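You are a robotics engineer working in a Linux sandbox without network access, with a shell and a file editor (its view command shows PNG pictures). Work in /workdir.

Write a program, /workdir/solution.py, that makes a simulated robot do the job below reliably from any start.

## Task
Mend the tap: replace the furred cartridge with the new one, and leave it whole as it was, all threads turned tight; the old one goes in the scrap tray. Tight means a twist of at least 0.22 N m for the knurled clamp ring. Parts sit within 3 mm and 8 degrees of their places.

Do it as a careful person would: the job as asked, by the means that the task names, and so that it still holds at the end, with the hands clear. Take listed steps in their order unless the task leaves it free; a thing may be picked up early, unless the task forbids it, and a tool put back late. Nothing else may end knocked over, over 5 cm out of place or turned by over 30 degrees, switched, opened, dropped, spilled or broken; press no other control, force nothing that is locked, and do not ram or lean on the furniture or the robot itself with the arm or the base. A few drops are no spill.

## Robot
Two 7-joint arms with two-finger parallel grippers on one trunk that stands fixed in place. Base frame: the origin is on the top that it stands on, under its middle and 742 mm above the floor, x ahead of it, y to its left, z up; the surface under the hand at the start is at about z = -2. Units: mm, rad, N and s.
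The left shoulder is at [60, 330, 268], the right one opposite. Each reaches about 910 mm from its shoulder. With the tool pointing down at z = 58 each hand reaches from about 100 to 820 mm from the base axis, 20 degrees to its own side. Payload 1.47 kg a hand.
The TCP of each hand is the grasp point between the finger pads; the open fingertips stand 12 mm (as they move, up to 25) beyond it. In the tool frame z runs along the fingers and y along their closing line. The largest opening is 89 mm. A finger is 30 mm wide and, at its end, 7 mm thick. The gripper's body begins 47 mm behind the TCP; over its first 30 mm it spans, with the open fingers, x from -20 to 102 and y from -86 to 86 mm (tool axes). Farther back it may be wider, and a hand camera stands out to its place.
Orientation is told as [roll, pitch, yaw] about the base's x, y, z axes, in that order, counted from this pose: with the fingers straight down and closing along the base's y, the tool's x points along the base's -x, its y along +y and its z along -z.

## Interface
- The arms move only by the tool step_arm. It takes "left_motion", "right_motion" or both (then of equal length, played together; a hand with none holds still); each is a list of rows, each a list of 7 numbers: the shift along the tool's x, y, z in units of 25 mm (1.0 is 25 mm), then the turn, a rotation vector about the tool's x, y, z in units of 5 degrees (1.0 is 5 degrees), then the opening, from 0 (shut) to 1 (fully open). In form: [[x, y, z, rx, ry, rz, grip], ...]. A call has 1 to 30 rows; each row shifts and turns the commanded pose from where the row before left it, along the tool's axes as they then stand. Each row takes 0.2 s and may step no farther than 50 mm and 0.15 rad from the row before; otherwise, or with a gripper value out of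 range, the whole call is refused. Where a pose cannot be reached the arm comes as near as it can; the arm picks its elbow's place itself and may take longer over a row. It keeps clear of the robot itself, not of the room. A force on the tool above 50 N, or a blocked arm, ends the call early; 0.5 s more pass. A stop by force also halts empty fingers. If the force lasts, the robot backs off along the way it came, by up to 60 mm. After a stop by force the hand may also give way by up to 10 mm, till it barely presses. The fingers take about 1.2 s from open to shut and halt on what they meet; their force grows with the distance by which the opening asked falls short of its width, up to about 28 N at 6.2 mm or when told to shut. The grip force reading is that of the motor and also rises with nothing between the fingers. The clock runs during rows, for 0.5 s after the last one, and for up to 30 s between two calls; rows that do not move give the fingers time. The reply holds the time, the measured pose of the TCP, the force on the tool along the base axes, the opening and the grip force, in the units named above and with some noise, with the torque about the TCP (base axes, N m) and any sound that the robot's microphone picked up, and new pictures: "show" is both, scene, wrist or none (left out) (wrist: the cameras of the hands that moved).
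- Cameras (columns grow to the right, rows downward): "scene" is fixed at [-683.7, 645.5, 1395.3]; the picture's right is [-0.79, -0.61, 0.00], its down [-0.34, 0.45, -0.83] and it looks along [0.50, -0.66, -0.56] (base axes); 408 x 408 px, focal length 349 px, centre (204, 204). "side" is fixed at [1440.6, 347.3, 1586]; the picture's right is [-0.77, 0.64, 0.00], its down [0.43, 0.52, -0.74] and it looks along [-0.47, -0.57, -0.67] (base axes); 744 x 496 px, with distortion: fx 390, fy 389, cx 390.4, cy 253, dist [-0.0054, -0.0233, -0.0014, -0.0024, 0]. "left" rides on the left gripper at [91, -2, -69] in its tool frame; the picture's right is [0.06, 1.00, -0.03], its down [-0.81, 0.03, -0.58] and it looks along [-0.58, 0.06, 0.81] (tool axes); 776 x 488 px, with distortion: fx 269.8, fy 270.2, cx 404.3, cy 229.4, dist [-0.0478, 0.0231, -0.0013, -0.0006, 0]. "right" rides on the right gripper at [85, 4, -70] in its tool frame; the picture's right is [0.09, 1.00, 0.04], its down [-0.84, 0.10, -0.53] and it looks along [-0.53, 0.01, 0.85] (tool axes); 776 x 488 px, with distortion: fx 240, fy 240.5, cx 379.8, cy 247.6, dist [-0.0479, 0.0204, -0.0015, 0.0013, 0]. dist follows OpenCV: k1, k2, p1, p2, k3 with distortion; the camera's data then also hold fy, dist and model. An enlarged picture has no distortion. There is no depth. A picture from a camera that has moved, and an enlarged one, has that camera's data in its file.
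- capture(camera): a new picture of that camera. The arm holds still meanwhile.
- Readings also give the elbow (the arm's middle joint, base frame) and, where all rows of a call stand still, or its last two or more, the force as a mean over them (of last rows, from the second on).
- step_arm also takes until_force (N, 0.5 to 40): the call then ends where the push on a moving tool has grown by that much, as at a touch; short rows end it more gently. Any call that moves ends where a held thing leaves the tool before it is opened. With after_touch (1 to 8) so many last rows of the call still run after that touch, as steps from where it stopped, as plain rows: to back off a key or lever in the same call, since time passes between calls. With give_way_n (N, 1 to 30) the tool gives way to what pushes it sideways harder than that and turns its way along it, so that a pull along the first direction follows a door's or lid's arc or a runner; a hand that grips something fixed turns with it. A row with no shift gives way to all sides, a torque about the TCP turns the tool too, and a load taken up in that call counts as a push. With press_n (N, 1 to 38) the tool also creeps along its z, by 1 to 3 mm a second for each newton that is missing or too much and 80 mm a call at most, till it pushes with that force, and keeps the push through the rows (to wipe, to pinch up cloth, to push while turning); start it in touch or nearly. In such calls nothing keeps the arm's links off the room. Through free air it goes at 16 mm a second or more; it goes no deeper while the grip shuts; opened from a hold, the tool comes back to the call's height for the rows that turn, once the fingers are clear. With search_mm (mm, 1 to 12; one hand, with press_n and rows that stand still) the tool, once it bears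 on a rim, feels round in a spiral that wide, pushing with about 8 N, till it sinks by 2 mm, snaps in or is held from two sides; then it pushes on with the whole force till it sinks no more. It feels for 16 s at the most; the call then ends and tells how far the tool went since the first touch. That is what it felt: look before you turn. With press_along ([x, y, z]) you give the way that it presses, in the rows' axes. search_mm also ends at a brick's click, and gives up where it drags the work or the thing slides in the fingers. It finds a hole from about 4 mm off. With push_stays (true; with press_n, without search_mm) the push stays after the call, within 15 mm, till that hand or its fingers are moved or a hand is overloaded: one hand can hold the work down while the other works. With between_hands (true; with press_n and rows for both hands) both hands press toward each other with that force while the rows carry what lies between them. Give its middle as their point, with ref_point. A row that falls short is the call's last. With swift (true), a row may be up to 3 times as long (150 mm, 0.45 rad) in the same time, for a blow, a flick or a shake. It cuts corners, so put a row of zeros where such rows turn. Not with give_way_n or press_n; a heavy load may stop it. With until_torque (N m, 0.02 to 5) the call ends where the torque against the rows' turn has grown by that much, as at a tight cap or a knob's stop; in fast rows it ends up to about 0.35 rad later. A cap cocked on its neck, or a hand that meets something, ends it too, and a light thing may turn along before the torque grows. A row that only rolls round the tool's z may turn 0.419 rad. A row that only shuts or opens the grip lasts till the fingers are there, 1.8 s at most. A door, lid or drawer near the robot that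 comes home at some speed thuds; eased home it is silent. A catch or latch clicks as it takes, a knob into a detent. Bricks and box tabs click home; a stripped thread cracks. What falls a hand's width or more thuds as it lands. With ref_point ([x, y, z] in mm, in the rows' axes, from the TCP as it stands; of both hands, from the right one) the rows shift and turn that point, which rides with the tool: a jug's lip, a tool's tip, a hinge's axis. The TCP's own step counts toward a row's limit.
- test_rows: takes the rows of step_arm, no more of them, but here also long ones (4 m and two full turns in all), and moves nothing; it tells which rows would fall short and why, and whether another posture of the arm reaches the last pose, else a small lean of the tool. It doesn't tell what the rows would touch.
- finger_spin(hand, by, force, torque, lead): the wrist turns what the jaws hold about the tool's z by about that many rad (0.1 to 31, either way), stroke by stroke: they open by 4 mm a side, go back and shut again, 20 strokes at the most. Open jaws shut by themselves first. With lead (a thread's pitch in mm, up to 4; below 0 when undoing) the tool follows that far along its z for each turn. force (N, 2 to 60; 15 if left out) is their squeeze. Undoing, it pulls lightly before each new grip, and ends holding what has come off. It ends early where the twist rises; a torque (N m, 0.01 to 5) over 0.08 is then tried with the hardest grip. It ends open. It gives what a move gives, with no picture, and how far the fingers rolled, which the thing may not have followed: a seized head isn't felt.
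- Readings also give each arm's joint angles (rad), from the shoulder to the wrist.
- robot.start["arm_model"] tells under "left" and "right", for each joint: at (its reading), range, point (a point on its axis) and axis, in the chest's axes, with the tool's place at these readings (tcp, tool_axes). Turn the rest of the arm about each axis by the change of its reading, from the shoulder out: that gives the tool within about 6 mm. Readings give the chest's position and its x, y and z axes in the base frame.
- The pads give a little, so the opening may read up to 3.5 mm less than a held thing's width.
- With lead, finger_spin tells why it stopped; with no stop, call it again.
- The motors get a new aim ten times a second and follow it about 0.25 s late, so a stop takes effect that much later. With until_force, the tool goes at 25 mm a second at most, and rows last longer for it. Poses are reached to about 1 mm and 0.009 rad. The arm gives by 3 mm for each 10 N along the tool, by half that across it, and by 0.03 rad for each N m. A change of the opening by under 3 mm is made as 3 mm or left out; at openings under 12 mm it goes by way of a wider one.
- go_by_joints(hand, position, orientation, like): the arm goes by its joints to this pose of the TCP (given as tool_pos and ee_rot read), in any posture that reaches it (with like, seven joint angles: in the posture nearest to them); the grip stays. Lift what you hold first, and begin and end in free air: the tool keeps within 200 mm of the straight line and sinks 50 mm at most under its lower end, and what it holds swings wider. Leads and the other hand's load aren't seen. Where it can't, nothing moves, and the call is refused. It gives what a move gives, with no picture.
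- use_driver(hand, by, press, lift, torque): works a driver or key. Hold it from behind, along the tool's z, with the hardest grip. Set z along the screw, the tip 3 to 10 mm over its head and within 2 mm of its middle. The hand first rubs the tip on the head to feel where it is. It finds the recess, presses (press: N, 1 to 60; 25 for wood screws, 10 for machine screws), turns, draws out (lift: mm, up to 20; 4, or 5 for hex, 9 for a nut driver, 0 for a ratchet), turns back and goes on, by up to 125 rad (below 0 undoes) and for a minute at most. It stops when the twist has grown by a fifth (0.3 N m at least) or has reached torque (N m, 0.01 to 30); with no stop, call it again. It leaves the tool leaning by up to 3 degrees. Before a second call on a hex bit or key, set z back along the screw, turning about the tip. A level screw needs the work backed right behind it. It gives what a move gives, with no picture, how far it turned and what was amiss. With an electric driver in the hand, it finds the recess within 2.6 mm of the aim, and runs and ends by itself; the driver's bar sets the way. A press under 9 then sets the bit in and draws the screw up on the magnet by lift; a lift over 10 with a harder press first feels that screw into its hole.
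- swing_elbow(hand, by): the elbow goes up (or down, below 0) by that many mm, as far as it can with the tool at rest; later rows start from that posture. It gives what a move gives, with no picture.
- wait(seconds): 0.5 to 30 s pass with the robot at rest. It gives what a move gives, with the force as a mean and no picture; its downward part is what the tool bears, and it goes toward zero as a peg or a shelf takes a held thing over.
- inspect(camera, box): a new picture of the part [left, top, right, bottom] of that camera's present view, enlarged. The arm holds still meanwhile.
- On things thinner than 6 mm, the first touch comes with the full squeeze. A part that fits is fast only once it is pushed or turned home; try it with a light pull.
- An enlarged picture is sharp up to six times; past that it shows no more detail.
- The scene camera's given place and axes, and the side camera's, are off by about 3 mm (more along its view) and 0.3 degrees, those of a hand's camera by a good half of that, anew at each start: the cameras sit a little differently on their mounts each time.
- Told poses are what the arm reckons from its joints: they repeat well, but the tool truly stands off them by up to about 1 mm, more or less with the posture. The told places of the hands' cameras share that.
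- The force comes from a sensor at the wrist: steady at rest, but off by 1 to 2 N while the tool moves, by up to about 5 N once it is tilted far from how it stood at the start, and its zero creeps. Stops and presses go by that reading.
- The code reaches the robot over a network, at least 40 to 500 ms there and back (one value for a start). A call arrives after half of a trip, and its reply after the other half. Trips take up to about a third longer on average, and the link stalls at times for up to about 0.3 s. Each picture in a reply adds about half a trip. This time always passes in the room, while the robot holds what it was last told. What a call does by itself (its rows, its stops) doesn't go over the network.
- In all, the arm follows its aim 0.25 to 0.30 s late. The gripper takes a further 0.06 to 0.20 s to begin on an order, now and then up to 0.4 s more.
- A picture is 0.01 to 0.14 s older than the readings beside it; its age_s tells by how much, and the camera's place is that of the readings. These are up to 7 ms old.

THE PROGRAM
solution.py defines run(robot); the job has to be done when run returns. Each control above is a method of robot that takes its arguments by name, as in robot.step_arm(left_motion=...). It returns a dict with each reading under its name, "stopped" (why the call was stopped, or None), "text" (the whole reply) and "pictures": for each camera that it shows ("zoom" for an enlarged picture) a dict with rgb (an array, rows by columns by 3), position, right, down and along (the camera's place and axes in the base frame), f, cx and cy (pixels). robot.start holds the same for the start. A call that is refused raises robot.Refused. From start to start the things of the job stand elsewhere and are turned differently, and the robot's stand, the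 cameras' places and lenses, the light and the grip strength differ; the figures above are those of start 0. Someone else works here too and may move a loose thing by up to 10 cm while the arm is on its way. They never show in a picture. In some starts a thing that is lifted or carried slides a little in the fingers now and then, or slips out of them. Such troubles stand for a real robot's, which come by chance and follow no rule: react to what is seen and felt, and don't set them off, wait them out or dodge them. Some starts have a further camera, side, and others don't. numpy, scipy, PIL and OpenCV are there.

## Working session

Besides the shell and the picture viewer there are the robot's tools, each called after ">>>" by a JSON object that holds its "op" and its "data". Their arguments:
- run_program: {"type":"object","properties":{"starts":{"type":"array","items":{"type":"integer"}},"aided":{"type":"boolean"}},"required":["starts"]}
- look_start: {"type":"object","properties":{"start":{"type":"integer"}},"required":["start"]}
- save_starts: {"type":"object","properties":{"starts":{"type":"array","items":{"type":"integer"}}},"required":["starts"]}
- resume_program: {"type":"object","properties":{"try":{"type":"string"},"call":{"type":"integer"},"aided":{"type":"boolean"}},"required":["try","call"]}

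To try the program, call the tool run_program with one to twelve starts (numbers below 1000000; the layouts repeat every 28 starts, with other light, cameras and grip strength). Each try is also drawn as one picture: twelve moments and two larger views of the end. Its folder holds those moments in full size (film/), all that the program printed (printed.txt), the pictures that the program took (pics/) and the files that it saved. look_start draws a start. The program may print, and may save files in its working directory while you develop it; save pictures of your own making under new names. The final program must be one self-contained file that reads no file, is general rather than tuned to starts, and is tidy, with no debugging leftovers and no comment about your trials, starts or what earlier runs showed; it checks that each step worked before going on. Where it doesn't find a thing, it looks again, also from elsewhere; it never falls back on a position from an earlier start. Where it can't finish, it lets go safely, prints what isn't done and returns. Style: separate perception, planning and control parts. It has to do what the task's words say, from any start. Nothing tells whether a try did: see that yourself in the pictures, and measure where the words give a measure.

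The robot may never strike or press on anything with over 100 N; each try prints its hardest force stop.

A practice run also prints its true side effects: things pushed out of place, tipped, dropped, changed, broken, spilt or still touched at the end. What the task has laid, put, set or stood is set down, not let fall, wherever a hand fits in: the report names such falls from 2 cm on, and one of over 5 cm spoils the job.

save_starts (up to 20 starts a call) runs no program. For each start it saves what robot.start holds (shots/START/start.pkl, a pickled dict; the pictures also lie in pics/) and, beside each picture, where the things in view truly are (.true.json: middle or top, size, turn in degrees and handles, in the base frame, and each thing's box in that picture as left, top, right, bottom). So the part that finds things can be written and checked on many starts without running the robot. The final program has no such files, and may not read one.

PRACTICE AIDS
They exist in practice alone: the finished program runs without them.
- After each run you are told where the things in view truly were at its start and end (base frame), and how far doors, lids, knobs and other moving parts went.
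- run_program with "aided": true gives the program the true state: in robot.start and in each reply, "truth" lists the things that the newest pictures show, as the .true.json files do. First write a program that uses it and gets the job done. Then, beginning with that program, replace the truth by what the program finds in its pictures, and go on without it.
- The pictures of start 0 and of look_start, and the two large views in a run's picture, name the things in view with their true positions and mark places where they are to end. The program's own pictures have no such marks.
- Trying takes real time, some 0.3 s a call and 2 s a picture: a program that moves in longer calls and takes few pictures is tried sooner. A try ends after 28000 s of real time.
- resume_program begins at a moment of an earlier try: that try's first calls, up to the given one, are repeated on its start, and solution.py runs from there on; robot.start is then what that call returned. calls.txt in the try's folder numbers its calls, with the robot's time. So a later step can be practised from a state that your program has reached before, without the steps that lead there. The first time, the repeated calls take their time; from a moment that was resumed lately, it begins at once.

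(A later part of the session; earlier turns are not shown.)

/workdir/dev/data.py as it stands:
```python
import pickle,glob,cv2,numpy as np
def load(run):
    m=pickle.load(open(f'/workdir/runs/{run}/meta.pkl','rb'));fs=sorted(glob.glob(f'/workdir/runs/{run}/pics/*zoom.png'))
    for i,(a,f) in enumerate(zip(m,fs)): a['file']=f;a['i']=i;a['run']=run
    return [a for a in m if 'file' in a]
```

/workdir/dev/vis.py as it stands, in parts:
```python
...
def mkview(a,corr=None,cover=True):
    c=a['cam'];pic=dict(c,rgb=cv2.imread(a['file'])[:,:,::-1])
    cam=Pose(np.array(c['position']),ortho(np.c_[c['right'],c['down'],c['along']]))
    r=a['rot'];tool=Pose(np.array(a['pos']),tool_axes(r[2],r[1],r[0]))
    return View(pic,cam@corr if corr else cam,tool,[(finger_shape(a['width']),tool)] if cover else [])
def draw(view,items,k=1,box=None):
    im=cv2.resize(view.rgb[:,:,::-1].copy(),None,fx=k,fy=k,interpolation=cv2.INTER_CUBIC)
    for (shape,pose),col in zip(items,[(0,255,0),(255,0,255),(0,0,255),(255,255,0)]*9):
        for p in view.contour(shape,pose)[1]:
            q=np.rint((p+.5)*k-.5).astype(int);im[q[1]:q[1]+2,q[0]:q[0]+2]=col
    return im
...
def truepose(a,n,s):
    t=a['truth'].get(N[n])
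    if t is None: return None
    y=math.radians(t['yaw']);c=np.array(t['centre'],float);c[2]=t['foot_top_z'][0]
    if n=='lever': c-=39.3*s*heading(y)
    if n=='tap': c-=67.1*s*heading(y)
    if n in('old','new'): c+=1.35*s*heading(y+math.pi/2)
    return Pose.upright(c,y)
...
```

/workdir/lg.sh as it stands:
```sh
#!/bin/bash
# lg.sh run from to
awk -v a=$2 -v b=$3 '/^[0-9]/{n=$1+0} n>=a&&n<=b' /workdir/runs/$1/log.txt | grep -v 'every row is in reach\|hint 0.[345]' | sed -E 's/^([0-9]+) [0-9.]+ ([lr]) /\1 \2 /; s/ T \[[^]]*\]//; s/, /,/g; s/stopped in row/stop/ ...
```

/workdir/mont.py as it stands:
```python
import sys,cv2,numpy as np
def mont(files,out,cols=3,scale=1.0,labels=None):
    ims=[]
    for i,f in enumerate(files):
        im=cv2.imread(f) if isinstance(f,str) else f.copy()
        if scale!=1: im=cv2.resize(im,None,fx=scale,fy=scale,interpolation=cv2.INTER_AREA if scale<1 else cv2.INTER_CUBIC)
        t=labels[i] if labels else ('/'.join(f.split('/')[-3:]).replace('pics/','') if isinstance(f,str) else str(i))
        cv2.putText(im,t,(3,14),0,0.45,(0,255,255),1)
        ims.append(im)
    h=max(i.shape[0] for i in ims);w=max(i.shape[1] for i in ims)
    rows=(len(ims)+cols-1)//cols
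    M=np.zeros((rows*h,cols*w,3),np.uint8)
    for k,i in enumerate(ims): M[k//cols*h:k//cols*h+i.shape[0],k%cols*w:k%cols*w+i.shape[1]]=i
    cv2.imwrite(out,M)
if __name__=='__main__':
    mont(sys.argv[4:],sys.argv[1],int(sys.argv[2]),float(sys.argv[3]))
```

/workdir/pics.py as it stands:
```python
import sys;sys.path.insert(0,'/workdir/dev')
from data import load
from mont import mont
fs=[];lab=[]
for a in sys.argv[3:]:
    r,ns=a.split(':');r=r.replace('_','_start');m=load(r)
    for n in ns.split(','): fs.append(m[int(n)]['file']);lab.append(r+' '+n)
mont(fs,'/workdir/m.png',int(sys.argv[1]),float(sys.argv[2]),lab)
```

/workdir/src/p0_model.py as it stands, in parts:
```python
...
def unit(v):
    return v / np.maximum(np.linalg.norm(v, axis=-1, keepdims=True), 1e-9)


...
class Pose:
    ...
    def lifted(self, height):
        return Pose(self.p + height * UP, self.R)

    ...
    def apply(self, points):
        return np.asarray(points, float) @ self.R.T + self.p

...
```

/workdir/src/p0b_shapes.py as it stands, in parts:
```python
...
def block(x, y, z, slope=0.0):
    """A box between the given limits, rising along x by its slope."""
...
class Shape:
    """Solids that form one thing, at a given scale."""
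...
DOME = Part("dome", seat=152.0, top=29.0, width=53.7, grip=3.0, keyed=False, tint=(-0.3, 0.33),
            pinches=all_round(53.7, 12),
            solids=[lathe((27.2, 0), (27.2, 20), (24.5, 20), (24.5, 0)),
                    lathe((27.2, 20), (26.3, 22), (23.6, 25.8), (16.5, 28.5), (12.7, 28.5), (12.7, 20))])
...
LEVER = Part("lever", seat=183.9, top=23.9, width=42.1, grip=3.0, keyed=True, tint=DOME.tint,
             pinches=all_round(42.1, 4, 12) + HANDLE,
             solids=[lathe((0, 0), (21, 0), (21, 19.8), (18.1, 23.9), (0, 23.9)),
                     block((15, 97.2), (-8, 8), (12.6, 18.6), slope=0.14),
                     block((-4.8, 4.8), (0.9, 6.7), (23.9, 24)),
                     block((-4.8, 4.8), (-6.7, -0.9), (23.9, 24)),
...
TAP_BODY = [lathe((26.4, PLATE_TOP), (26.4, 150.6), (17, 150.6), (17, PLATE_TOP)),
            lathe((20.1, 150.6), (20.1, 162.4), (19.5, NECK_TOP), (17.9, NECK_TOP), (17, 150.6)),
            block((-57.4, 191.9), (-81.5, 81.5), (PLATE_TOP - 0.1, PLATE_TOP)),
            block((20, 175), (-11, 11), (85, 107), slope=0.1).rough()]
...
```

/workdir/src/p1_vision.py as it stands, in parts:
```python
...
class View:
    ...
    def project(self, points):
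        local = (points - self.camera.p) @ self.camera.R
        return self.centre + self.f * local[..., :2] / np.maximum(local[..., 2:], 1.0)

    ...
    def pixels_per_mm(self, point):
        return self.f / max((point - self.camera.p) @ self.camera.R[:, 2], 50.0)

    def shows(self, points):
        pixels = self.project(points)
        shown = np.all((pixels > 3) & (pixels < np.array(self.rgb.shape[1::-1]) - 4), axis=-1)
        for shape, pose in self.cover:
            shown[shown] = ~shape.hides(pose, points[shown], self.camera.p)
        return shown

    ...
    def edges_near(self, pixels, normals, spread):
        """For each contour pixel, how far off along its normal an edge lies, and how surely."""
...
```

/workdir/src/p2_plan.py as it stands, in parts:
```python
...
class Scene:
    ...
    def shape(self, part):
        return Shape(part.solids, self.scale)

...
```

>>> {"op": "run_program", "data": {"starts": [3,9,10,16,25,27,2,4,8,12], "aided": true}}

```text
start 3: the program ran to its end; ended at 938 s after 514 calls; force stops 0; side effects: none; picture: runs/025_start3/film.png
truly, at the start (base frame, mm): mixer tap middle [188.0, -104.0, 76.0], turned -96.0 degrees; new cartridge middle [254.0, 242.0, 40.0], turned -55.0 degrees; tap dome middle [195.0, -39.0, 157.0], turned -96.0 degrees; tap lever middle [191.0, -77.0, 190.0], turned -96.0 degrees; scrap tray top [253.0, 400.0, 0.0], turned -90.0 degrees; tap leaflet middle [649.0, -122.0, 129.0], turned -84.0 degrees; cartridge stand middle [255.0, 243.0, 5.0], turned -86.0 degrees
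truly, at the end (base frame, mm): mixer tap middle [190.0, -103.0, 76.0], turned -96.0 degrees; new cartridge middle [195.0, -38.0, 156.0], turned -96.0 degrees; tap dome middle [196.0, -38.0, 157.0], turned -94.0 degrees; tap lever middle [192.0, -76.0, 190.0], turned -96.0 degrees; furred cartridge middle [258.0, 390.0, 33.0], turned -33.0 degrees; scrap tray top [253.0, 400.0, 0.0], turned -90.0 degrees
[207] LET FALL furred cartridge
[208] the part left the fingers
[225] found furred cartridge tilt 21 z 154
[513] The tap is mended.
[514] real 1070 cpu 81

start 9: the program ran to its end; ended at 1213 s after 601 calls; force stops 1, the hardest at 104 N; side effects: none; picture: runs/025_start9/film.png
truly, at the start (base frame, mm): mixer tap middle [393.0, -197.0, 83.0], turned -87.0 degrees; new cartridge middle [224.0, 92.0, 43.0], turned -7.0 degrees; tap dome middle [389.0, -126.0, 172.0], turned -87.0 degrees; tap lever middle [391.0, -168.0, 208.0], turned -87.0 degrees; scrap tray top [231.0, 290.0, -1.0], turned -84.0 degrees
truly, at the end (base frame, mm): mixer tap middle [391.0, -197.0, 83.0], turned -87.0 degrees; new cartridge middle [386.0, -126.0, 170.0], turned -87.0 degrees; knurled clamp ring middle [500.0, -263.0, 20.0], turned -87.0 degrees; tap dome middle [405.0, 119.0, 10.0], turned -67.0 degrees; tap lever middle [190.0, -127.0, 13.0], turned -67.0 degrees; scrap tray top [231.0, 290.0, -1.0], turned -84.0 degrees
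[182] LET FALL furred cartridge
[183] the part left the fingers
[194] found furred cartridge tilt 91 z 18
[233] found furred cartridge tilt 90 z 17
[248] the part left the fingers
[259] found furred cartridge tilt 92 z 19
[290] found furred cartridge tilt 90 z 17
[367] LET FALL new cartridge
[368] the part left the fingers
[379] found new cartridge tilt 0 z -1
[461] LET FALL clamp ring
[462] the part left the fingers
[485] found clamp ring tilt 90 z 25
[487] stopped in row 14 (right hand): the force on the tool passed its limit at 104 N (the readings are from after the stop); the commanded pose is now the measured one
[502] found clamp ring tilt 90 z 24
[505] the hand met something on its way down
[519] found clamp ring tilt 90 z 25
[521] the arm does not reach a pose
[537] found clamp ring tilt 90 z 25
[546] the fingers met something over the clamp ring
[560] found clamp ring tilt 90 z 25
[562] the arm does not reach a pose
[578] found clamp ring tilt 90 z 25
[581] the hand met something on its way down
[595] found clamp ring tilt 90 z 25
[598] Stopped: the hand met something on its way down
[601] real 1431 cpu 319

start 10: the program ran to its end; ended at 1305 s after 676 calls; force stops 0; side effects: none; picture: runs/025_start10/film.png
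truly, at the start (base frame, mm): mixer tap middle [162.0, -156.0, 82.0], turned -2.0 degrees; new cartridge middle [230.0, 128.0, 45.0], turned 148.0 degrees; tap dome middle [95.0, -154.0, 166.0], turned -2.0 degrees; tap lever middle [134.0, -155.0, 201.0], turned -2.0 degrees; scrap tray top [267.0, 274.0, 4.0], turned -90.0 degrees; cartridge stand middle [229.0, 127.0, 9.0], turned -82.0 degrees
truly, at the end (base frame, mm): mixer tap middle [161.0, -156.0, 82.0], turned -2.0 degrees; new cartridge middle [93.0, -155.0, 165.0], turned -2.0 degrees; tap dome middle [93.0, -154.0, 166.0], turned -22.0 degrees; tap lever middle [132.0, -155.0, 201.0], turned -2.0 degrees; furred cartridge middle [266.0, 262.0, 37.0], turned -30.0 degrees; scrap tray top [267.0, 274.0, 4.0], turned -90.0 degrees
[88] LET FALL dome
[89] the part left the fingers
[118] found dome tilt 0 z -1
[221] the part left the fingers
[232] found new cartridge tilt 0 z 0
[246] LET FALL new cartridge
[247] the part left the fingers
[259] found new cartridge tilt 91 z 15
[288] found new cartridge tilt 91 z 16
[393] LET FALL clamp ring
[394] the part left the fingers
[405] found clamp ring tilt 0 z 0
[415] the fingers met something over the clamp ring
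[574] found dome tilt 0 z -1
[675] The tap is mended.
[676] real 1434 cpu 185

start 16: the program ran to its end; ended at 1198 s after 681 calls; force stops 1, the hardest at 53 N; side effects: none; picture: runs/025_start16/film.png
truly, at the start (base frame, mm): mixer tap middle [297.0, -174.0, 78.0], turned -85.0 degrees; new cartridge middle [244.0, 312.0, 40.0], turned -27.0 degrees; tap dome middle [291.0, -107.0, 162.0], turned -85.0 degrees; tap lever middle [295.0, -146.0, 196.0], turned -85.0 degrees; scrap tray top [240.0, 465.0, -1.0], turned -102.0 degrees; tap leaflet middle [661.0, -43.0, 127.0], turned -94.0 degrees
truly, at the end (base frame, mm): mixer tap middle [297.0, -173.0, 78.0], turned -84.0 degrees; new cartridge middle [289.0, -106.0, 161.0], turned -84.0 degrees; tap dome middle [291.0, -106.0, 162.0], turned 105.0 degrees; tap lever middle [294.0, -145.0, 196.0], turned -85.0 degrees; scrap tray top [240.0, 465.0, -1.0], turned -102.0 degrees
[65] LET FALL lever
[66] the part left the fingers
[77] found lever tilt 19 z 7
[239] LET FALL new cartridge
[240] the part left the fingers
[251] found new cartridge tilt 0 z -1
[434] LET FALL dome
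[435] the part left the fingers
[446] found dome tilt 180 z 29
[461] the part left the fingers
[573] found dome tilt 0 z -1
[680] The tap is mended.
[681] real 1347 cpu 195

start 25: the program ran to its end; ended at 1250 s after 638 calls; force stops 0; side effects: none; picture: runs/025_start25/film.png
truly, at the start (base frame, mm): mixer tap middle [298.0, -211.0, 70.0], turned -73.0 degrees; new cartridge middle [235.0, 96.0, 34.0], turned -11.0 degrees; tap dome middle [279.0, -150.0, 151.0], turned -73.0 degrees; tap lever middle [290.0, -186.0, 184.0], turned -73.0 degrees; scrap tray top [261.0, 274.0, -5.0], turned -98.0 degrees; tap leaflet middle [638.0, -264.0, 123.0], turned -92.0 degrees; cartridge stand middle [235.0, 97.0, 0.0], turned -67.0 degrees
truly, at the end (base frame, mm): mixer tap middle [298.0, -210.0, 70.0], turned -73.0 degrees; new cartridge middle [278.0, -149.0, 150.0], turned -74.0 degrees; tap dome middle [280.0, -148.0, 151.0], turned 127.0 degrees; tap lever middle [291.0, -184.0, 184.0], turned -73.0 degrees; scrap tray top [261.0, 274.0, -5.0], turned -98.0 degrees
[87] LET FALL dome
[88] the part left the fingers
[99] found dome tilt 180 z 27
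[306] LET FALL clamp ring
[307] the part left the fingers
[318] found clamp ring tilt 1 z -0
[514] LET FALL lever
[515] the part left the fingers
[538] found lever tilt 175 z 24
[573] the part left the fingers
[584] found lever tilt 1 z 2
[637] The tap is mended.
[638] real 1348 cpu 136

start 27: the program ran to its end; ended at 1234 s after 710 calls; force stops 0; side effects: none; picture: runs/025_start27/film.png
truly, at the start (base frame, mm): mixer tap middle [260.0, 179.0, 72.0], turned 85.0 degrees; new cartridge middle [195.0, -197.0, 36.0], turned 85.0 degrees; tap dome middle [255.0, 114.0, 154.0], turned 85.0 degrees; tap lever middle [258.0, 152.0, 187.0], turned 85.0 degrees; scrap tray top [233.0, -338.0, -4.0], turned 78.0 degrees; cartridge stand middle [193.0, -197.0, 1.0], turned 79.0 degrees
truly, at the end (base frame, mm): mixer tap middle [260.0, 178.0, 72.0], turned 85.0 degrees; new cartridge middle [256.0, 113.0, 152.0], turned 83.0 degrees; tap dome middle [255.0, 113.0, 154.0], turned 39.0 degrees; tap lever middle [258.0, 151.0, 187.0], turned 85.0 degrees; furred cartridge middle [254.0, -322.0, 28.0], turned 13.0 degrees; scrap tray top [233.0, -338.0, -4.0], turned 78.0 degrees
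[87] LET FALL dome
[88] the part left the fingers
[99] found dome tilt 180 z 26
[222] LET FALL new cartridge
[223] the part left the fingers
[234] found new cartridge tilt 90 z 14
[262] found new cartridge tilt 90 z 15
[550] the jaws did not get the lever
[564] found lever tilt 0 z -1
[581] LET FALL lever
[582] the part left the fingers
[593] found lever tilt 89 z 20
[620] found lever tilt 176 z 22
[709] The tap is mended.
[710] real 1421 cpu 168

start 2: the program ran to its end; ended at 1394 s after 783 calls; force stops 0; side effects: none; picture: runs/025_start2/film.png
truly, at the start (base frame, mm): mixer tap middle [283.0, -88.0, 76.0], turned -59.0 degrees; new cartridge middle [222.0, 300.0, 39.0], turned -24.0 degrees; tap dome middle [248.0, -31.0, 158.0], turned -59.0 degrees; tap lever middle [269.0, -64.0, 192.0], turned -59.0 degrees; scrap tray top [189.0, 507.0, -1.0], turned -64.0 degrees; tap leaflet middle [638.0, -15.0, 128.0], turned -89.0 degrees
truly, at the end (base frame, mm): mixer tap middle [281.0, -85.0, 76.0], turned -59.0 degrees; new cartridge middle [245.0, -29.0, 157.0], turned -55.0 degrees; knurled clamp ring middle [247.0, -28.0, 154.0], turned 50.0 degrees; tap dome middle [208.0, 37.0, 22.0], turned 52.0 degrees; tap lever middle [397.0, 156.0, 12.0], turned 22.0 degrees; scrap tray top [189.0, 507.0, -1.0], turned -64.0 degrees
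[184] the part left the fingers
[204] found furred cartridge tilt 7 z 151
[342] LET FALL clamp ring
[343] the part left the fingers
[354] found clamp ring tilt 0 z -0
[370] the clamp ring has slid in the fingers
[392] the jaws did not get the clamp ring
[406] found clamp ring tilt 1 z -1
[505] LET FALL dome
[506] the part left the fingers
[529] found dome tilt 180 z 26
[542] the part left the fingers
[555] the arm does not reach a pose
[587] the arm does not reach a pose
[606] the arm does not reach a pose
[664] the arm does not reach a pose
[716] the arm does not reach a pose
[780] Stopped: the arm does not reach a pose
[783] real 1629 cpu 364

start 4: the program ran to its end; ended at 1526 s after 656 calls; force stops 0; side effects: none; picture: runs/025_start4/film.png
truly, at the start (base frame, mm): mixer tap middle [306.0, -216.0, 77.0], turned -126.0 degrees; new cartridge middle [235.0, 149.0, 39.0], turned 152.0 degrees; tap dome middle [346.0, -161.0, 163.0], turned -126.0 degrees; tap lever middle [323.0, -193.0, 198.0], turned -126.0 degrees; scrap tray top [208.0, 328.0, -3.0], turned -93.0 degrees; cartridge stand middle [235.0, 149.0, 3.0], turned -92.0 degrees; tap leaflet middle [591.0, -193.0, 126.0], turned -88.0 degrees
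truly, at the end (base frame, mm): mixer tap middle [306.0, -216.0, 77.0], turned -127.0 degrees; new cartridge middle [346.0, -160.0, 162.0], turned -128.0 degrees; tap dome middle [347.0, -160.0, 163.0], turned 124.0 degrees; tap lever middle [323.0, -193.0, 198.0], turned -126.0 degrees; furred cartridge middle [207.0, 330.0, 32.0], turned -90.0 degrees; scrap tray top [208.0, 328.0, -3.0], turned -93.0 degrees
[245] found furred cartridge tilt 0 z -0
[272] found furred cartridge tilt 0 z -1
[384] LET FALL clamp ring
[385] the part left the fingers
[396] found clamp ring tilt 1 z 60
[512] LET FALL dome
[513] the part left the fingers
[539] found dome tilt 1 z 60
[655] The tap is mended.
[656] real 1611 cpu 231

start 8: the program ran to its end; ended at 1130 s after 611 calls; force stops 0; side effects: none; picture: runs/025_start8/film.png
truly, at the start (base frame, mm): mixer tap middle [318.0, -164.0, 85.0], turned -154.0 degrees; new cartridge middle [256.0, 167.0, 44.0], turned 5.0 degrees; tap dome middle [383.0, -131.0, 176.0], turned -154.0 degrees; tap lever middle [345.0, -150.0, 213.0], turned -154.0 degrees; scrap tray top [228.0, 362.0, -1.0], turned -77.0 degrees; cartridge stand middle [257.0, 169.0, 5.0], turned -83.0 degrees
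truly, at the end (base frame, mm): mixer tap middle [318.0, -164.0, 85.0], turned -154.0 degrees; new cartridge middle [383.0, -130.0, 175.0], turned -154.0 degrees; tap dome middle [384.0, -131.0, 176.0], turned -150.0 degrees; tap lever middle [345.0, -150.0, 213.0], turned -154.0 degrees; furred cartridge middle [226.0, 363.0, 35.0], turned -77.0 degrees; scrap tray top [228.0, 362.0, -1.0], turned -77.0 degrees
[62] LET FALL lever
[63] the part left the fingers
[74] found lever tilt 178 z 26
[189] LET FALL furred cartridge
[190] the part left the fingers
[201] found furred cartridge tilt 92 z 20
[232] found furred cartridge tilt 0 z 1
[245] the part left the fingers
[256] found furred cartridge tilt 0 z 0
[378] LET FALL clamp ring
[379] the part left the fingers
[390] found clamp ring tilt 0 z 1
[610] The tap is mended.
[611] real 1310 cpu 165

start 12: the program ran to its end; ended at 2397 s after 1118 calls; force stops 0; side effects: none; picture: runs/025_start12/film.png
truly, at the start (base frame, mm): mixer tap middle [384.0, -198.0, 75.0], turned -59.0 degrees; new cartridge middle [127.0, 13.0, 39.0], turned 63.0 degrees; tap dome middle [350.0, -143.0, 156.0], turned -59.0 degrees; tap lever middle [370.0, -175.0, 189.0], turned -59.0 degrees; scrap tray top [35.0, 149.0, -1.0], turned -60.0 degrees; tap leaflet middle [614.0, 26.0, 128.0], turned -52.0 degrees
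truly, at the end (base frame, mm): mixer tap middle [384.0, -196.0, 75.0], turned -59.0 degrees; new cartridge middle [349.0, -141.0, 154.0], turned -60.0 degrees; tap dome middle [350.0, -140.0, 156.0], turned -121.0 degrees; tap lever middle [285.0, -66.0, 11.0], turned 173.0 degrees; furred cartridge middle [28.0, 131.0, 32.0], turned -90.0 degrees; scrap tray top [35.0, 149.0, -1.0], turned -60.0 degrees
[66] LET FALL lever
[67] the part left the fingers
[265] found lever tilt 117 z 32
[436] LET FALL new cartridge
[437] the part left the fingers
[448] found new cartridge tilt 92 z 17
[476] found new cartridge tilt 90 z 16
[578] LET FALL clamp ring
[579] the part left the fingers
[590] found clamp ring tilt 176 z 13
[770] found dome tilt 0 z 1
[829] the arm does not reach a pose
[860] the arm does not reach a pose
[898] the arm does not reach a pose
[915] the arm does not reach a pose
[960] the arm does not reach a pose
[978] the arm does not reach a pose
[1050] the arm does not reach a pose
[1115] Stopped: the arm does not reach a pose
[1118] real 2484 cpu 502
```

```bash
cd /workdir; ./lg.sh 025_start9 485 490 230; ./lg.sh 025_start9 502 506 200; echo; ./lg.sh 025_start16 446 464 230
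```

```text
485 PIC 79 right see_fallen clamp ring rt 1190
# < see_fallen clamp ring 0.44 err [-0.8,1.0,-0.5] yaw 0.0 t 90.2/90
# PRINT found clamp ring tilt 90 z 25
# > pick clamp ring right 5.68 w49 pitch 56
487 r 14 [483.2,-258.9,95.1] [4.6,32.3,-175.0] F [2.4,0.7,5.0] w 70.8 0.1 el 561  stop 14 (right hand): the force on the tool passed its limit at 104 N (the readings are from after the stop)
# ! pick clamp ring 0.44
# ! fetch clamp ring 0.44
# PRINT Trying again: stop 14 (right hand): the force on the tool passed its limit at 104 N (the readings are from after the stop)
# > let_go 
488 r 3 [482.9,-257.1,101.9] [4.4,34.0,-175.0] F [1.2,-1.3,0.7] w 88.8 0.0 el 561  
489 r 3 [482.3,-253.8,152.1] [4.4,33.9,-175.0] F [1.1,-1.2,0.7] w 88.8 0.0 el 564  
490 r 18 [330.0,-661.1,430.2] [0.0,-0.3,129.4] F [0.2,-0.7,-0.3] w 88.8 0.0 el 543  
# > fetch clamp ring
502 PIC 83 right see_fallen clamp ring rt 1235
# < see_fallen clamp ring 0.44 err [-0.9,0.9,-0.8] yaw 0.0 t 90.4/90
# PRINT found clamp ring tilt 90 z 24
# > pick clamp ring right 5.76 w49 pitch 56
504 r 16 [484.9,-252.0,94.5] [10.4,33.8,-172.0] F [-0.8,-1.7,3.8] w 70.8 0.1 el 562  
505 r 4 [484.3,-252.3,92.9] [10.4,32.9,-172.1] F [0.4,-0.9,6.2] w 70.8 0.1 el 561 {'until_force': 5.0} stop 2 (right hand): ; the commanded pose now lies on the row's line,as far along as the tool got
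# ! pick clamp ring 0.44
# ! fetch clamp ring 0.44
# PRINT Trying again: the hand met something on its way down
# > let_go 
506 r 3 [483.6,-252.8,91.8] [10.5,32.1,-172.2] F [1.0,-1.1,1.9] w 88.8 0.2 el 561  

446 PIC 52 left see_fallen dome rt 904
# < see_fallen dome 0.59 err [0.6,-0.8,0.5] yaw 0.0 t 180.0/180
# PRINT found dome tilt 180 z 29
# > pick dome right 0.93 w54 pitch 180
447 l 23 [330.3,660.4,432.8] [-0.1,0.1,-129.2] F [0.0,-0.1,-0.5] w 89.0 0.1 el 557  
449 r 27 [400.6,-41.2,82.8] [0.1,0.0,-151.0] F [-0.5,-0.2,0.5] w 76.2 0.1 el 549  
450 r wait [400.9,-41.4,82.9] [0.1,0.0,-151.1] F [-0.5,-0.2,0.1] w 76.2 0.1 el 549 {'seconds': 0.5} 
451 PIC 53 right pick dome rt 915
452 r wait [400.9,-41.4,82.9] [0.0,0.0,-151.1] F [-0.3,0.1,0.5] w 76.2 0.0 el 549 {'seconds': 0.5} 
453 PIC 54 right pick dome rt 916
# > close_on dome right 0.93 w54 pitch 180
454 r 3 [400.3,-37.3,82.6] [0.0,0.0,-151.1] F [-0.2,0.1,0.3] w 76.2 0.1 el 547  
455 r 13 [400.4,-37.3,29.9] [0.0,0.0,-151.1] F [-0.4,-0.2,0.6] w 76.2 0.0 el 532 {'until_force': 7} 
456 r 3 [400.6,-37.4,30.1] [0.1,0.0,-151.1] F [-0.6,-0.1,0.8] w 54.7 26.8 el 532  
457 r 3 [400.6,-37.4,30.1] [0.1,0.0,-151.1] F [-0.4,0.3,0.7] w 54.7 27.8 el 532  
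# < close_on dome 0.67 err [0.4,4.1,2.8] yaw -0.0 t 179.8/180
458 r 6 [400.5,-37.3,49.9] [0.1,0.0,-151.1] F [-0.4,-0.2,-0.2] w 54.7 27.8 el 538  
# > hand_over dome
460 r 30 [369.5,-4.9,318.1] [0.3,72.5,-89.5] F [0.0,-0.1,0.0] w 54.1 25.6 el 558  
461 r 5 [370.1,-5.2,384.9] [-151.9,89.7,118.1] F [-0.2,0.0,0.1] w 39.0 0.9 el 557   | heard: thud,thud | stop 5 (right hand): the held thing left the tool
# ! hand_over dome 0.67
# ! fetch dome 0.67
# PRINT Trying again: the part left the fingers
# > let_go dome
462 r 3 [370.1,-5.2,384.9] [-150.4,89.7,119.6] F [-0.4,-0.2,-0.2] w 60.8 0.1 el 557  
463 r 3 [370.1,-55.9,385.2] [-151.3,89.7,118.7] F [0.1,-0.2,0.4] w 61.1 0.1 el 555  
# > fetch dome
# > hunt dome
```

```bash
cd /workdir && python3 -c "
import cv2,numpy as np
ims=[cv2.imread(f'runs/025_start{n}/film.png') for n in (9,2,12)]
print(ims[0].shape)
h=ims[0].shape[0]
cv2.imwrite('m.png',np.vstack([i[int(h*0.52):] for i in ims]))
"; ls runs/025_start9/film
```

```text
(1000, 1280, 3)
00_0s.png
01_41s.png
02_85s.png
03_121s.png
04_178s.png
05_249s.png
06_370s.png
07_545s.png
08_766s.png
09_899s.png
10_1058s.png
11_1213s.png
```

View /workdir/m.png

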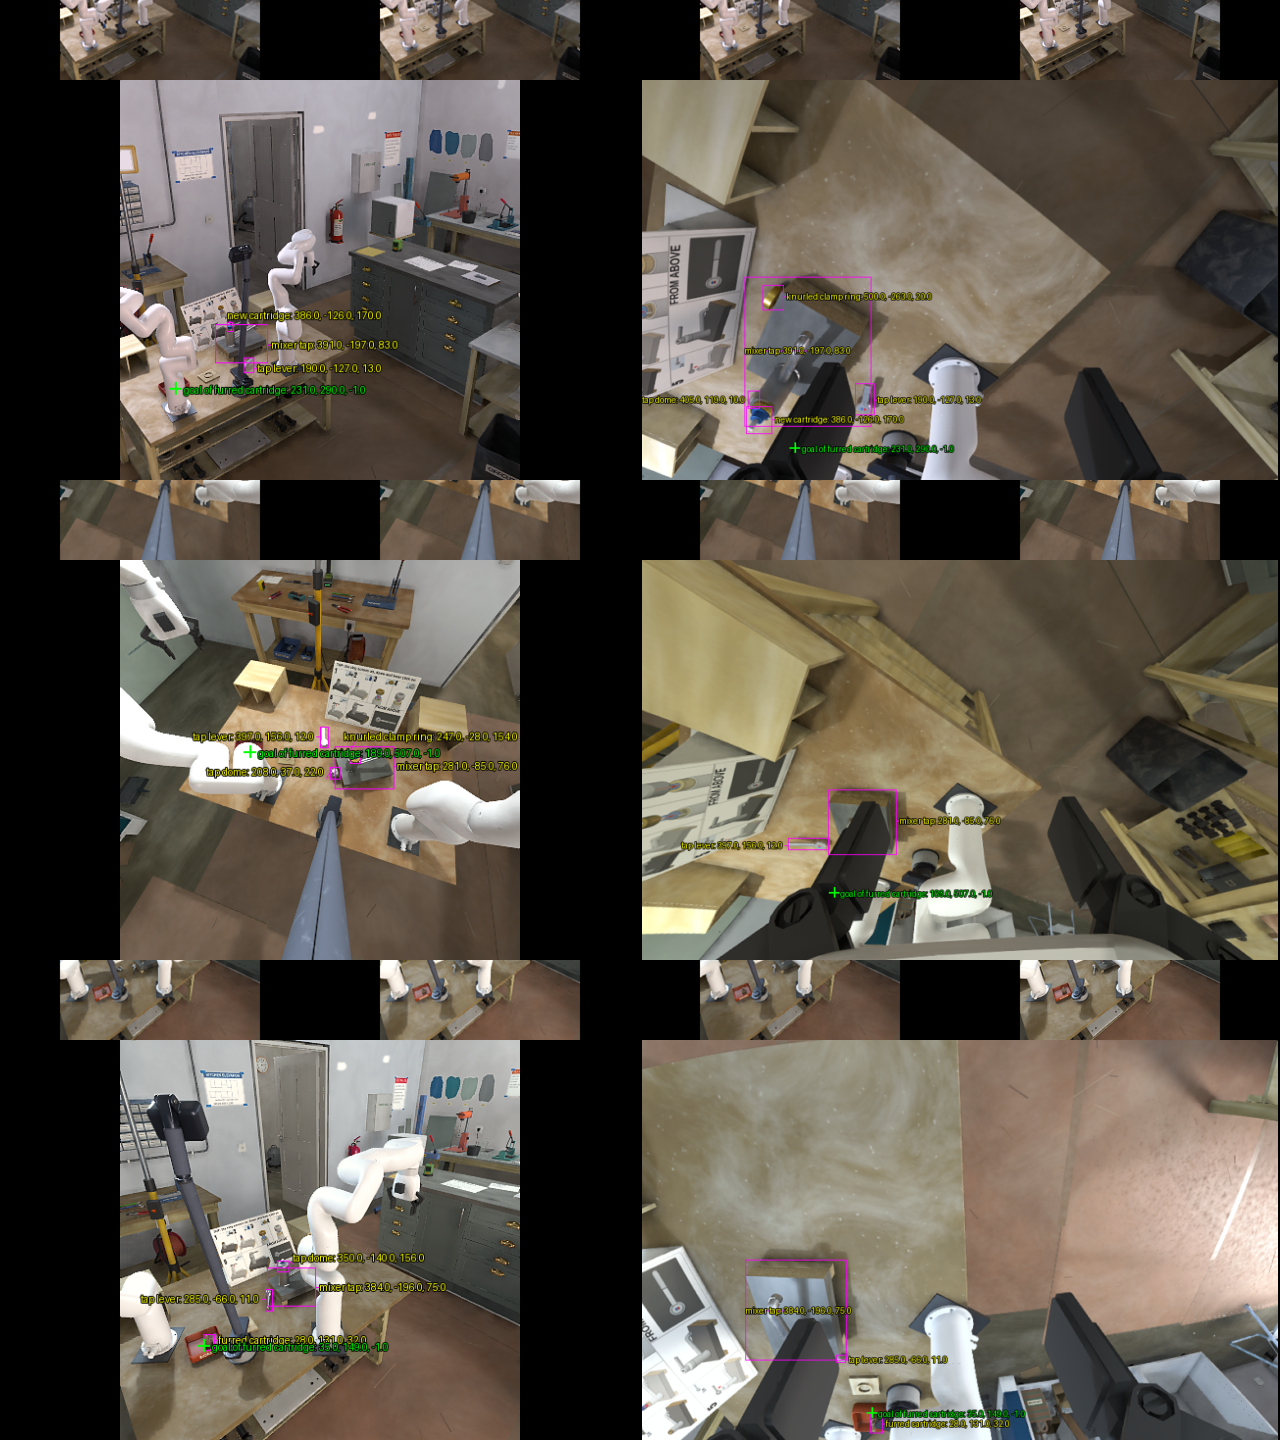

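```bash
cd /workdir && grep -E '^(487|504|505|546|580|581|597|598) ' runs/025_start9/log.txt | cut -c1-170; grep -n 'passed its limit' runs/025_start16/log.txt | cut -c1-260; grep -B6 -A4 'passed its limit' runs/025_start16/log.txt | cut -c1-150;  python3 pics.py 3 0.7 025_9:78,79,83 
```

```text
487 999.9 r 14 [483.2, -258.9, 95.1] [4.6, 32.3, -175.0] F [2.4, 0.7, 5.0] T [0.0, 0.65, -0.09] w 70.8 0.1 el 561  stopped in row 14 (right hand): the force on the tool p
504 1035.5 r 16 [484.9, -252.0, 94.5] [10.4, 33.8, -172.0] F [-0.8, -1.7, 3.8] T [0.15, 0.4, 0.1] w 70.8 0.1 el 562  
505 1036.6 r 4 [484.3, -252.3, 92.9] [10.4, 32.9, -172.1] F [0.4, -0.9, 6.2] T [0.11, 0.65, 0.05] w 70.8 0.1 el 561 {'until_force': 5.0} stopped in row 2 (right hand): th
546 1110.8 r 13 [488.4, -271.1, 85.8] [-7.8, 22.6, 179.7] F [0.8, -0.9, 0.4] T [0.11, 0.14, 0.06] w 70.8 0.0 el 555 {'until_force': 7} stopped in row 3 (right hand): the 
580 1171.9 r 16 [486.8, -290.2, 106.3] [-27.3, 31.0, 168.0] F [1.2, -1.0, 0.5] T [0.07, 0.19, 0.14] w 70.8 0.1 el 563  
581 1173.3 r 7 [487.1, -290.0, 98.7] [-27.2, 30.6, 168.1] F [1.7, -0.7, 2.4] T [0.04, 0.38, 0.12] w 70.8 0.2 el 563 {'until_force': 5.0} stopped in row 4 (right hand): th
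597 1203.6 r 20 [487.5, -312.6, 119.3] [-51.4, 22.9, 156.8] F [1.7, -0.8, 0.4] T [0.03, 0.18, 0.21] w 70.8 0.1 el 562  
598 1205.7 r 13 [488.7, -313.3, 96.0] [-51.2, 23.0, 156.8] F [3.8, -2.4, -1.0] T [0.01, 0.08, 0.25] w 71.2 0.4 el 555 {'until_force': 5.0} stopped in row 7 (right hand): 
410:310 550.4 l 3 [293.2, -105.9, 219.1] [-1.3, 0.2, 25.8] F [-1.0, 1.0, 2.0] T [0.1, 0.01, 0.0] w 0.0 22.8 el 554  head pan, tilt: [0.161, 1.129] | stopped in row 3 (left hand): the force on the tool passed its limit at 53 N (the readings are from after the s
304 543.2 l 3 [291.4, -106.7, 219.0] [-0.6, 0.0, 25.7] F [-2.6, 3.8, 18.9] T [0.19, 0.06, -0.01] w 0.0 21.8 el 552  head pan, tilt: [0.161, 1.129]
305 544.4 l 3 [291.5, -106.7, 219.0] [-0.6, 0.0, 25.7] F [-3.6, 5.8, 23.1] T [0.21, 0.08, -0.03] w 0.0 22.4 el 553  head pan, tilt: [0.161, 1.129]
306 545.6 l 3 [291.5, -106.7, 218.9] [-0.7, 0.1, 25.7] F [-4.6, 6.0, 28.4] T [0.24, 0.09, -0.02] w 0.0 21.7 el 553  head pan, tilt: [0.161, 1.129]
307 546.8 l 3 [291.7, -106.6, 218.9] [-0.9, 0.1, 25.7] F [-5.2, 8.5, 37.8] T [0.34, -0.01, 0.05] w 0.0 22.2 el 553  head pan, tilt: [0.161, 1.129]
308 548.0 l 3 [293.0, -106.1, 219.0] [-1.1, 0.0, 25.8] F [-2.5, 6.3, 36.6] T [0.32, 0.02, 0.03] w 0.0 22.7 el 552  head pan, tilt: [0.161, 1.129]
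309 549.3 l 3 [293.3, -106.0, 218.9] [-1.4, 0.1, 25.8] F [-1.5, 5.4, 38.7] T [0.24, 0.13, -0.02] w 0.0 22.0 el 553  head pan, tilt: [0.161, 1.129]
310 550.4 l 3 [293.2, -105.9, 219.1] [-1.3, 0.2, 25.8] F [-1.0, 1.0, 2.0] T [0.1, 0.01, 0.0] w 0.0 22.8 el 554  head pan, tilt: [0.161, 1.129] | stopp
311 551.6 l 3 [293.5, -106.1, 219.1] [-1.4, 0.3, 25.8] F [-1.5, 1.9, 6.0] T [0.11, 0.02, -0.01] w 0.0 22.9 el 554  head pan, tilt: [0.161, 1.129]
312 552.8 l 3 [293.4, -106.7, 219.2] [-1.5, 0.3, 25.8] F [-2.4, 2.2, 9.6] T [0.13, 0.07, -0.01] w 0.0 23.2 el 554  head pan, tilt: [0.161, 1.129]
313 554.0 l 3 [293.4, -106.7, 219.1] [-1.5, 0.4, 25.8] F [-4.0, 4.7, 15.7] T [0.2, 0.12, -0.01] w 0.0 22.4 el 554  head pan, tilt: [0.161, 1.129]
314 555.2 l 3 [293.3, -106.7, 219.1] [-1.7, 0.4, 25.8] F [-2.6, 4.2, 18.5] T [0.2, 0.1, -0.05] w 0.0 23.0 el 554  head pan, tilt: [0.161, 1.129]
```

View /workdir/m.png

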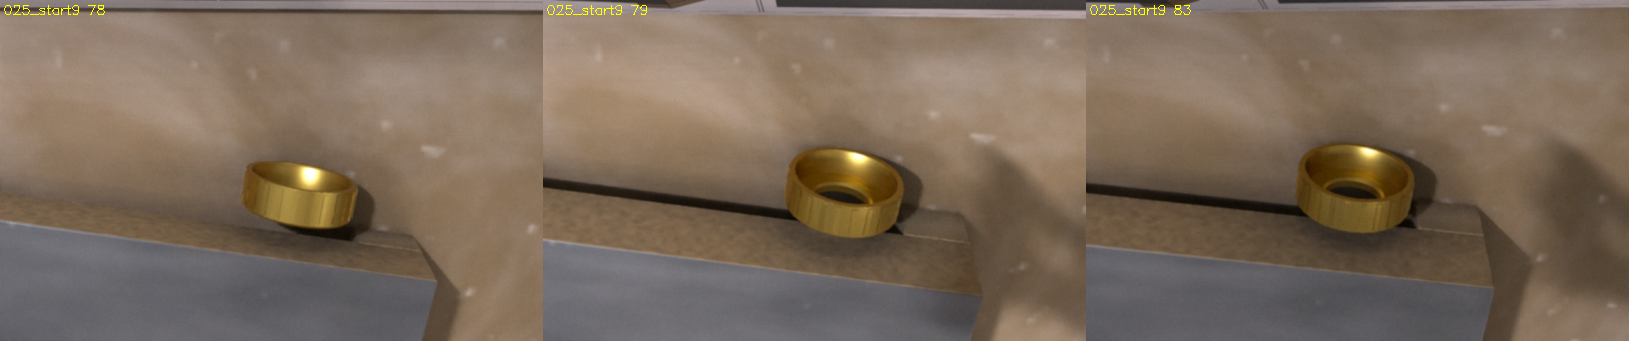

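```bash
cd /workdir && cat > dev/t15.py <<'E'
exec(open('/workdir/dev/vis.py').read())
ims=[]
for r,i in [('025_start9',1),('025_start9',2),('025_start9',4),('025_start10',4),('025_start10',2),('025_start8',3)]:
    m=load(r);cal=pickle.load(open(f'/workdir/runs/{r}/cal.pkl','rb'));a=m[i]
    v=mkview(a);T=truepose(a,'tap',cal['s']);sh=Shape([block((20, 175), (-11, 11), (85, 107), slope=0.1)],cal['s'])
    im=draw(v,[(sh,T)],3);c=(v.project(T.apply((100,0,100)))*3).astype(int)
    ims.append(cv2.getRectSubPix(im,(500,420),tuple(map(float,c))))
cv2.imwrite('/workdir/m.png',np.vstack([np.hstack(ims[:3]),np.hstack(ims[3:])]))
E
python3 dev/t15.py; ./lg.sh 025_start12 808 862 150 | grep -E '^#|test' | cut -c1-190 | head -40; echo; ./lg.sh 025_start2 540 590 190 | grep -E '^#|test'|head -30
```

```text
# < press_top dome 0.60 gap -0.1 heard: snap
# < see_tap  0.64 err [-0.9,0.6,-0.6] yaw 0.6 t 0.0/0 s 0.966
# < see_on_tap dome 0.71 err [0.0,0.0,-0.2] yaw 0.0 t 0.0/0
# > fetch lever
# < see_loose lever 0.26 None true [285.0,-66.0,11.0] tilt 90
# > hunt lever
#   hint 0.60 err [-270.4,161.0,-34.1] yaw 26.2 t 93.3/90
#   hint 0.69 err [-277.2,172.8,-29.3] yaw 20.6 t 93.6/90
#   hint 0.62 err [-234.4,273.3,-25.0] yaw 149.0 t 84.5/90
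#   hint 0.68 err [-107.3,398.8,-26.3] yaw -91.8 t 90.1/90
#   hint 0.61 err [-67.8,409.4,-24.7] yaw 166.7 t 90.4/90
# < see_fallen lever 0.37 None true [285.0,-66.0,11.0] tilt 90
829 test left hand would fall short: row 2,3,4,5,6,7,8 (row 2: the arm would meet the robot's body; short by 7.0 mm and 0.052 rad; another posture of 
# ! see_fallen lever 0.37
# ! hunt lever 0.37
# ! fetch lever 0.37
# PRINT Trying again: the arm does not reach a pose
# > let_go 
# > fetch lever
# < see_loose lever 0.26 None true [285.0,-66.0,11.0] tilt 90
# > hunt lever
#   hint 0.62 err [-105.2,415.3,-9.0] yaw -163.9 t 90.1/90
# < see_fallen lever 0.36 None true [285.0,-66.0,11.0] tilt 90
# < see_fallen lever 0.25 None true [285.0,-66.0,11.0] tilt 90
# < see_fallen lever 0.39 None true [285.0,-66.0,11.0] tilt 90
860 test left hand would fall short: row 3,4,5 (row 3: the arm would meet the robot's body; short by 56.0 mm and 0.052 rad; no clear posture reaches t
# ! see_fallen lever 0.39
# ! hunt lever 0.39
# ! fetch lever 0.39
# PRINT Trying again: the arm does not reach a pose
# > let_go 

# > hand_over dome
# ! hand_over dome 0.68
# ! fetch dome 0.68
# PRINT Trying again: the part left the fingers
# > let_go dome
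# > fetch dome
# > hunt dome
#   hint 0.67 err [-162.4,215.9,-1.0] yaw -0.0 t 123.7/90
#   hint 0.61 err [-60.0,-92.5,1.1] yaw -0.0 t 113.1/90
#   hint 0.63 err [-84.4,199.1,4.8] yaw -0.0 t 56.7/90
#   hint 0.60 err [104.8,-5.6,-0.6] yaw -0.0 t 94.1/90
#   hint 0.63 err [101.5,-8.0,56.3] yaw -0.0 t 94.1/90
#   hint 0.64 err [205.5,139.8,-3.1] yaw -0.0 t 104.2/90
# < see_fallen dome 0.44 None true [208.0,37.0,22.0] tilt 90
555 test left hand would fall short: row 3,4,5,6,7 (row 3: the arm would meet the robot's body; short by 28.0 mm and 0.209 rad; another posture of the arm reaches th
# ! see_fallen dome 0.44
# ! hunt dome 0.44
# ! fetch dome 0.44
# PRINT Trying again: the arm does not reach a pose
# > let_go 
# > fetch dome
# > hunt dome
#   hint 0.64 err [-182.2,215.6,-0.9] yaw -0.0 t 123.3/90
#   hint 0.60 err [-60.0,-92.7,1.1] yaw -0.0 t 113.2/90
#   hint 0.62 err [-84.6,199.0,4.8] yaw -0.0 t 56.8/90
#   hint 0.68 err [-62.0,293.4,1.5] yaw -0.0 t 110.9/90
#   hint 0.60 err [86.8,2.7,1.4] yaw -0.0 t 86.0/90
#   hint 0.62 err [98.2,-2.6,56.3] yaw -0.0 t 94.0/90
#   hint 0.70 err [37.3,220.9,-1.2] yaw -0.0 t 124.3/90
# < see_fallen dome 0.35 None true [208.0,37.0,22.0] tilt 90
```

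View /workdir/m.png

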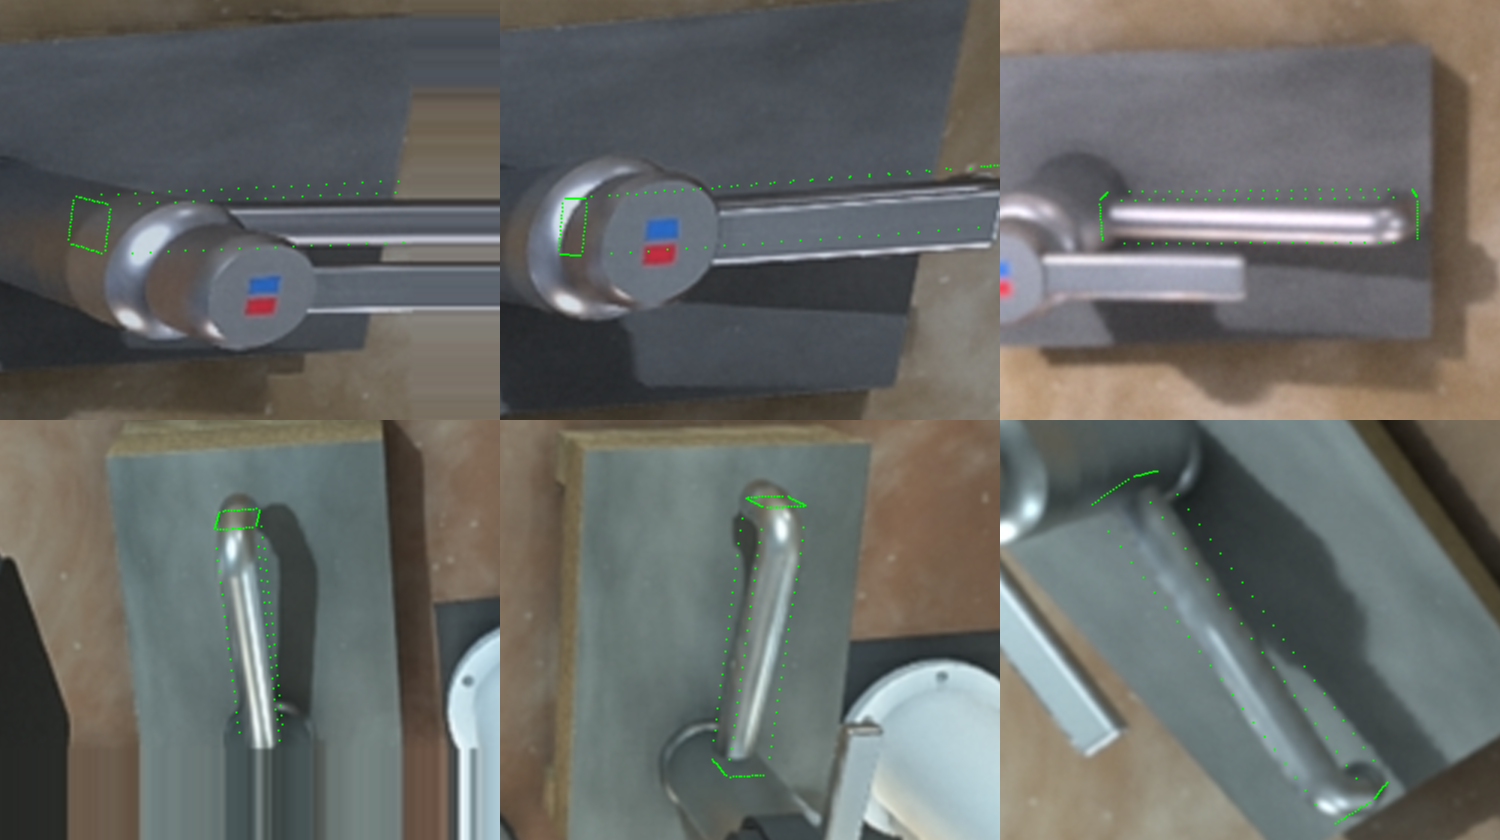

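```bash
cd /workdir && cat > dev/t15.py <<'E'
exec(open('/workdir/dev/vis.py').read())
for r in ['025_start9','025_start10','025_start8','025_start2','025_start25']:
    m=load(r);cal=pickle.load(open(f'/workdir/runs/{r}/cal.pkl','rb'));s=cal['s']
    vs=[mkview(a) for a in m[:13]];T=truepose(m[6],'tap',s)
    for v in vs: v.cover.append((Shape([x.lifted(p.seat) for p in(DOME,LEVER) for x in p.solids]+TAP_BODY[:2],s),T))
    best=[]
    for z in range(85,125,2):
      for sl in np.arange(0.05,0.3,0.02):
        tot=0
        for v in vs:
            xs=np.linspace(40,135,20);c=T.apply(np.c_[xs,0*xs,z+sl*xs]*s);d=unit(c[1]-c[0])
            n=unit(np.cross(d,c-v.camera.p))*9.5*s
            for sg in(1,-1):
                p=c+sg*n;ok=v.shows(p)
                if ok.sum()>3:
                    px=v.project(p[ok]);nn=unit(v.project(p[ok]+d)-px)[:,::-1]*(1,-1)
                    tot+=v.edges_near(px,nn,max(1,1.5*v.pixels_per_mm(p[0])))[1].sum()
        best.append((round(tot),z,round(float(sl),2)))
    print(r,sorted(best)[::-1][:3])
E
python3 dev/t15.py; ./lg.sh 025_start12 255 300 150 | grep -E '^#|test' | cut -c1-150 | head; grep -n 'PIC' runs/025_start12/log.txt | awk '$1+0>0' | grep lever | awk '{print $1,$3,$5}' | tr '\n' ';' | cut -c1-1500; echo; grep 'PIC' runs/025_start2/log.txt | grep 'hunt dome' | awk '{print $1,$3}' | tr '\n' ';'
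```

```text
025_start9 [(208, 93, 0.23), (208, 91, 0.25), (208, 89, 0.27)]
025_start10 [(245, 85, 0.25), (238, 87, 0.23), (229, 89, 0.21)]
025_start8 [(194, 95, 0.19), (194, 93, 0.21), (192, 97, 0.17)]
025_start2 [(163, 111, 0.21), (162, 113, 0.19), (161, 119, 0.05)]
025_start25 [(224, 85, 0.23), (222, 87, 0.19), (221, 85, 0.21)]
#   hint 0.71 err [-298.5,298.8,-30.2] yaw 131.9 t 120.9/90
#   hint 0.72 err [-315.7,290.9,-14.2] yaw -23.2 t 58.8/90
#   hint 0.60 err [-312.9,361.8,-16.0] yaw -13.8 t 50.5/90
#   hint 0.70 err [-190.3,86.8,-33.5] yaw 119.1 t 92.2/90
#   hint 0.68 err [-189.0,41.4,-22.7] yaw 32.6 t 58.7/90
#   hint 0.62 err [-183.0,134.7,-29.9] yaw -28.8 t 84.5/90
#   hint 0.64 err [-84.3,438.4,-21.8] yaw -66.4 t 57.1/90
# < see_fallen lever 0.54 err [-240.4,315.8,-22.3] yaw 122.9 t 117.0/90
# PRINT found lever tilt 117 z 32
# > draw_off dome
98:72 14 hunt;116:75 15 see_fallen;119:78 16 see_fallen;123:81 17 see_fallen;126:84 18 see_fallen;130:87 19 see_fallen;133:90 20 see_fallen;137:93 21 see_fallen;140:96 22 see_fallen;144:99 23 see_fallen;147:102 24 see_fallen;151:105 25 see_fallen;154:108 26 see_fallen;158:111 27 see_fallen;161:114 28 see_fallen;165:117 29 hunt;184:120 30 see_fallen;187:123 31 see_fallen;191:126 32 see_fallen;194:129 33 see_fallen;198:132 34 see_fallen;201:135 35 see_fallen;205:138 36 see_fallen;208:141 37 see_fallen;212:144 38 see_fallen;215:147 39 see_fallen;219:150 40 see_fallen;222:153 41 see_fallen;226:156 42 hunt;251:159 43 see_fallen;254:162 44 see_fallen;258:165 45 see_fallen;261:168 46 see_fallen;265:171 47 see_fallen;268:174 48 see_fallen;272:177 49 see_fallen;275:180 50 see_fallen;280:184 51 hunt;292:187 52 see_fallen;295:190 53 see_fallen;299:193 54 see_fallen;302:196 55 see_fallen;306:199 56 see_fallen;309:202 57 see_fallen;313:205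 58 see_fallen;316:208 59 see_fallen;320:211 60 see_fallen;323:214 61 see_fallen;328:218 62 hunt;348:221 63 see_fallen;351:224 64 see_fallen;355:227 65 see_fallen;358:230 66 see_fallen;362:233 67 see_fallen;365:236 68 see_fallen;369:239 69 see_fallen;372:242 70 see_fallen;376:245 71 see_fallen;379:248 72 see_fallen;383:251 73 see_fallen;386:254 74 see_fallen;392:259 75 hunt;412:262 76 see_fallen;415:265 77 see_fallen;1130:819 149 see_loose;1135:822 150 hunt;1151:825 151 see_fallen;1154:828 152 see_fallen;1170:837 153 see_loose;1175:840 154 hunt;1190:844 

511 81;547 90;562 93;593 102;612 107;657 122;670 125;709 138;722 141;767 156;
```

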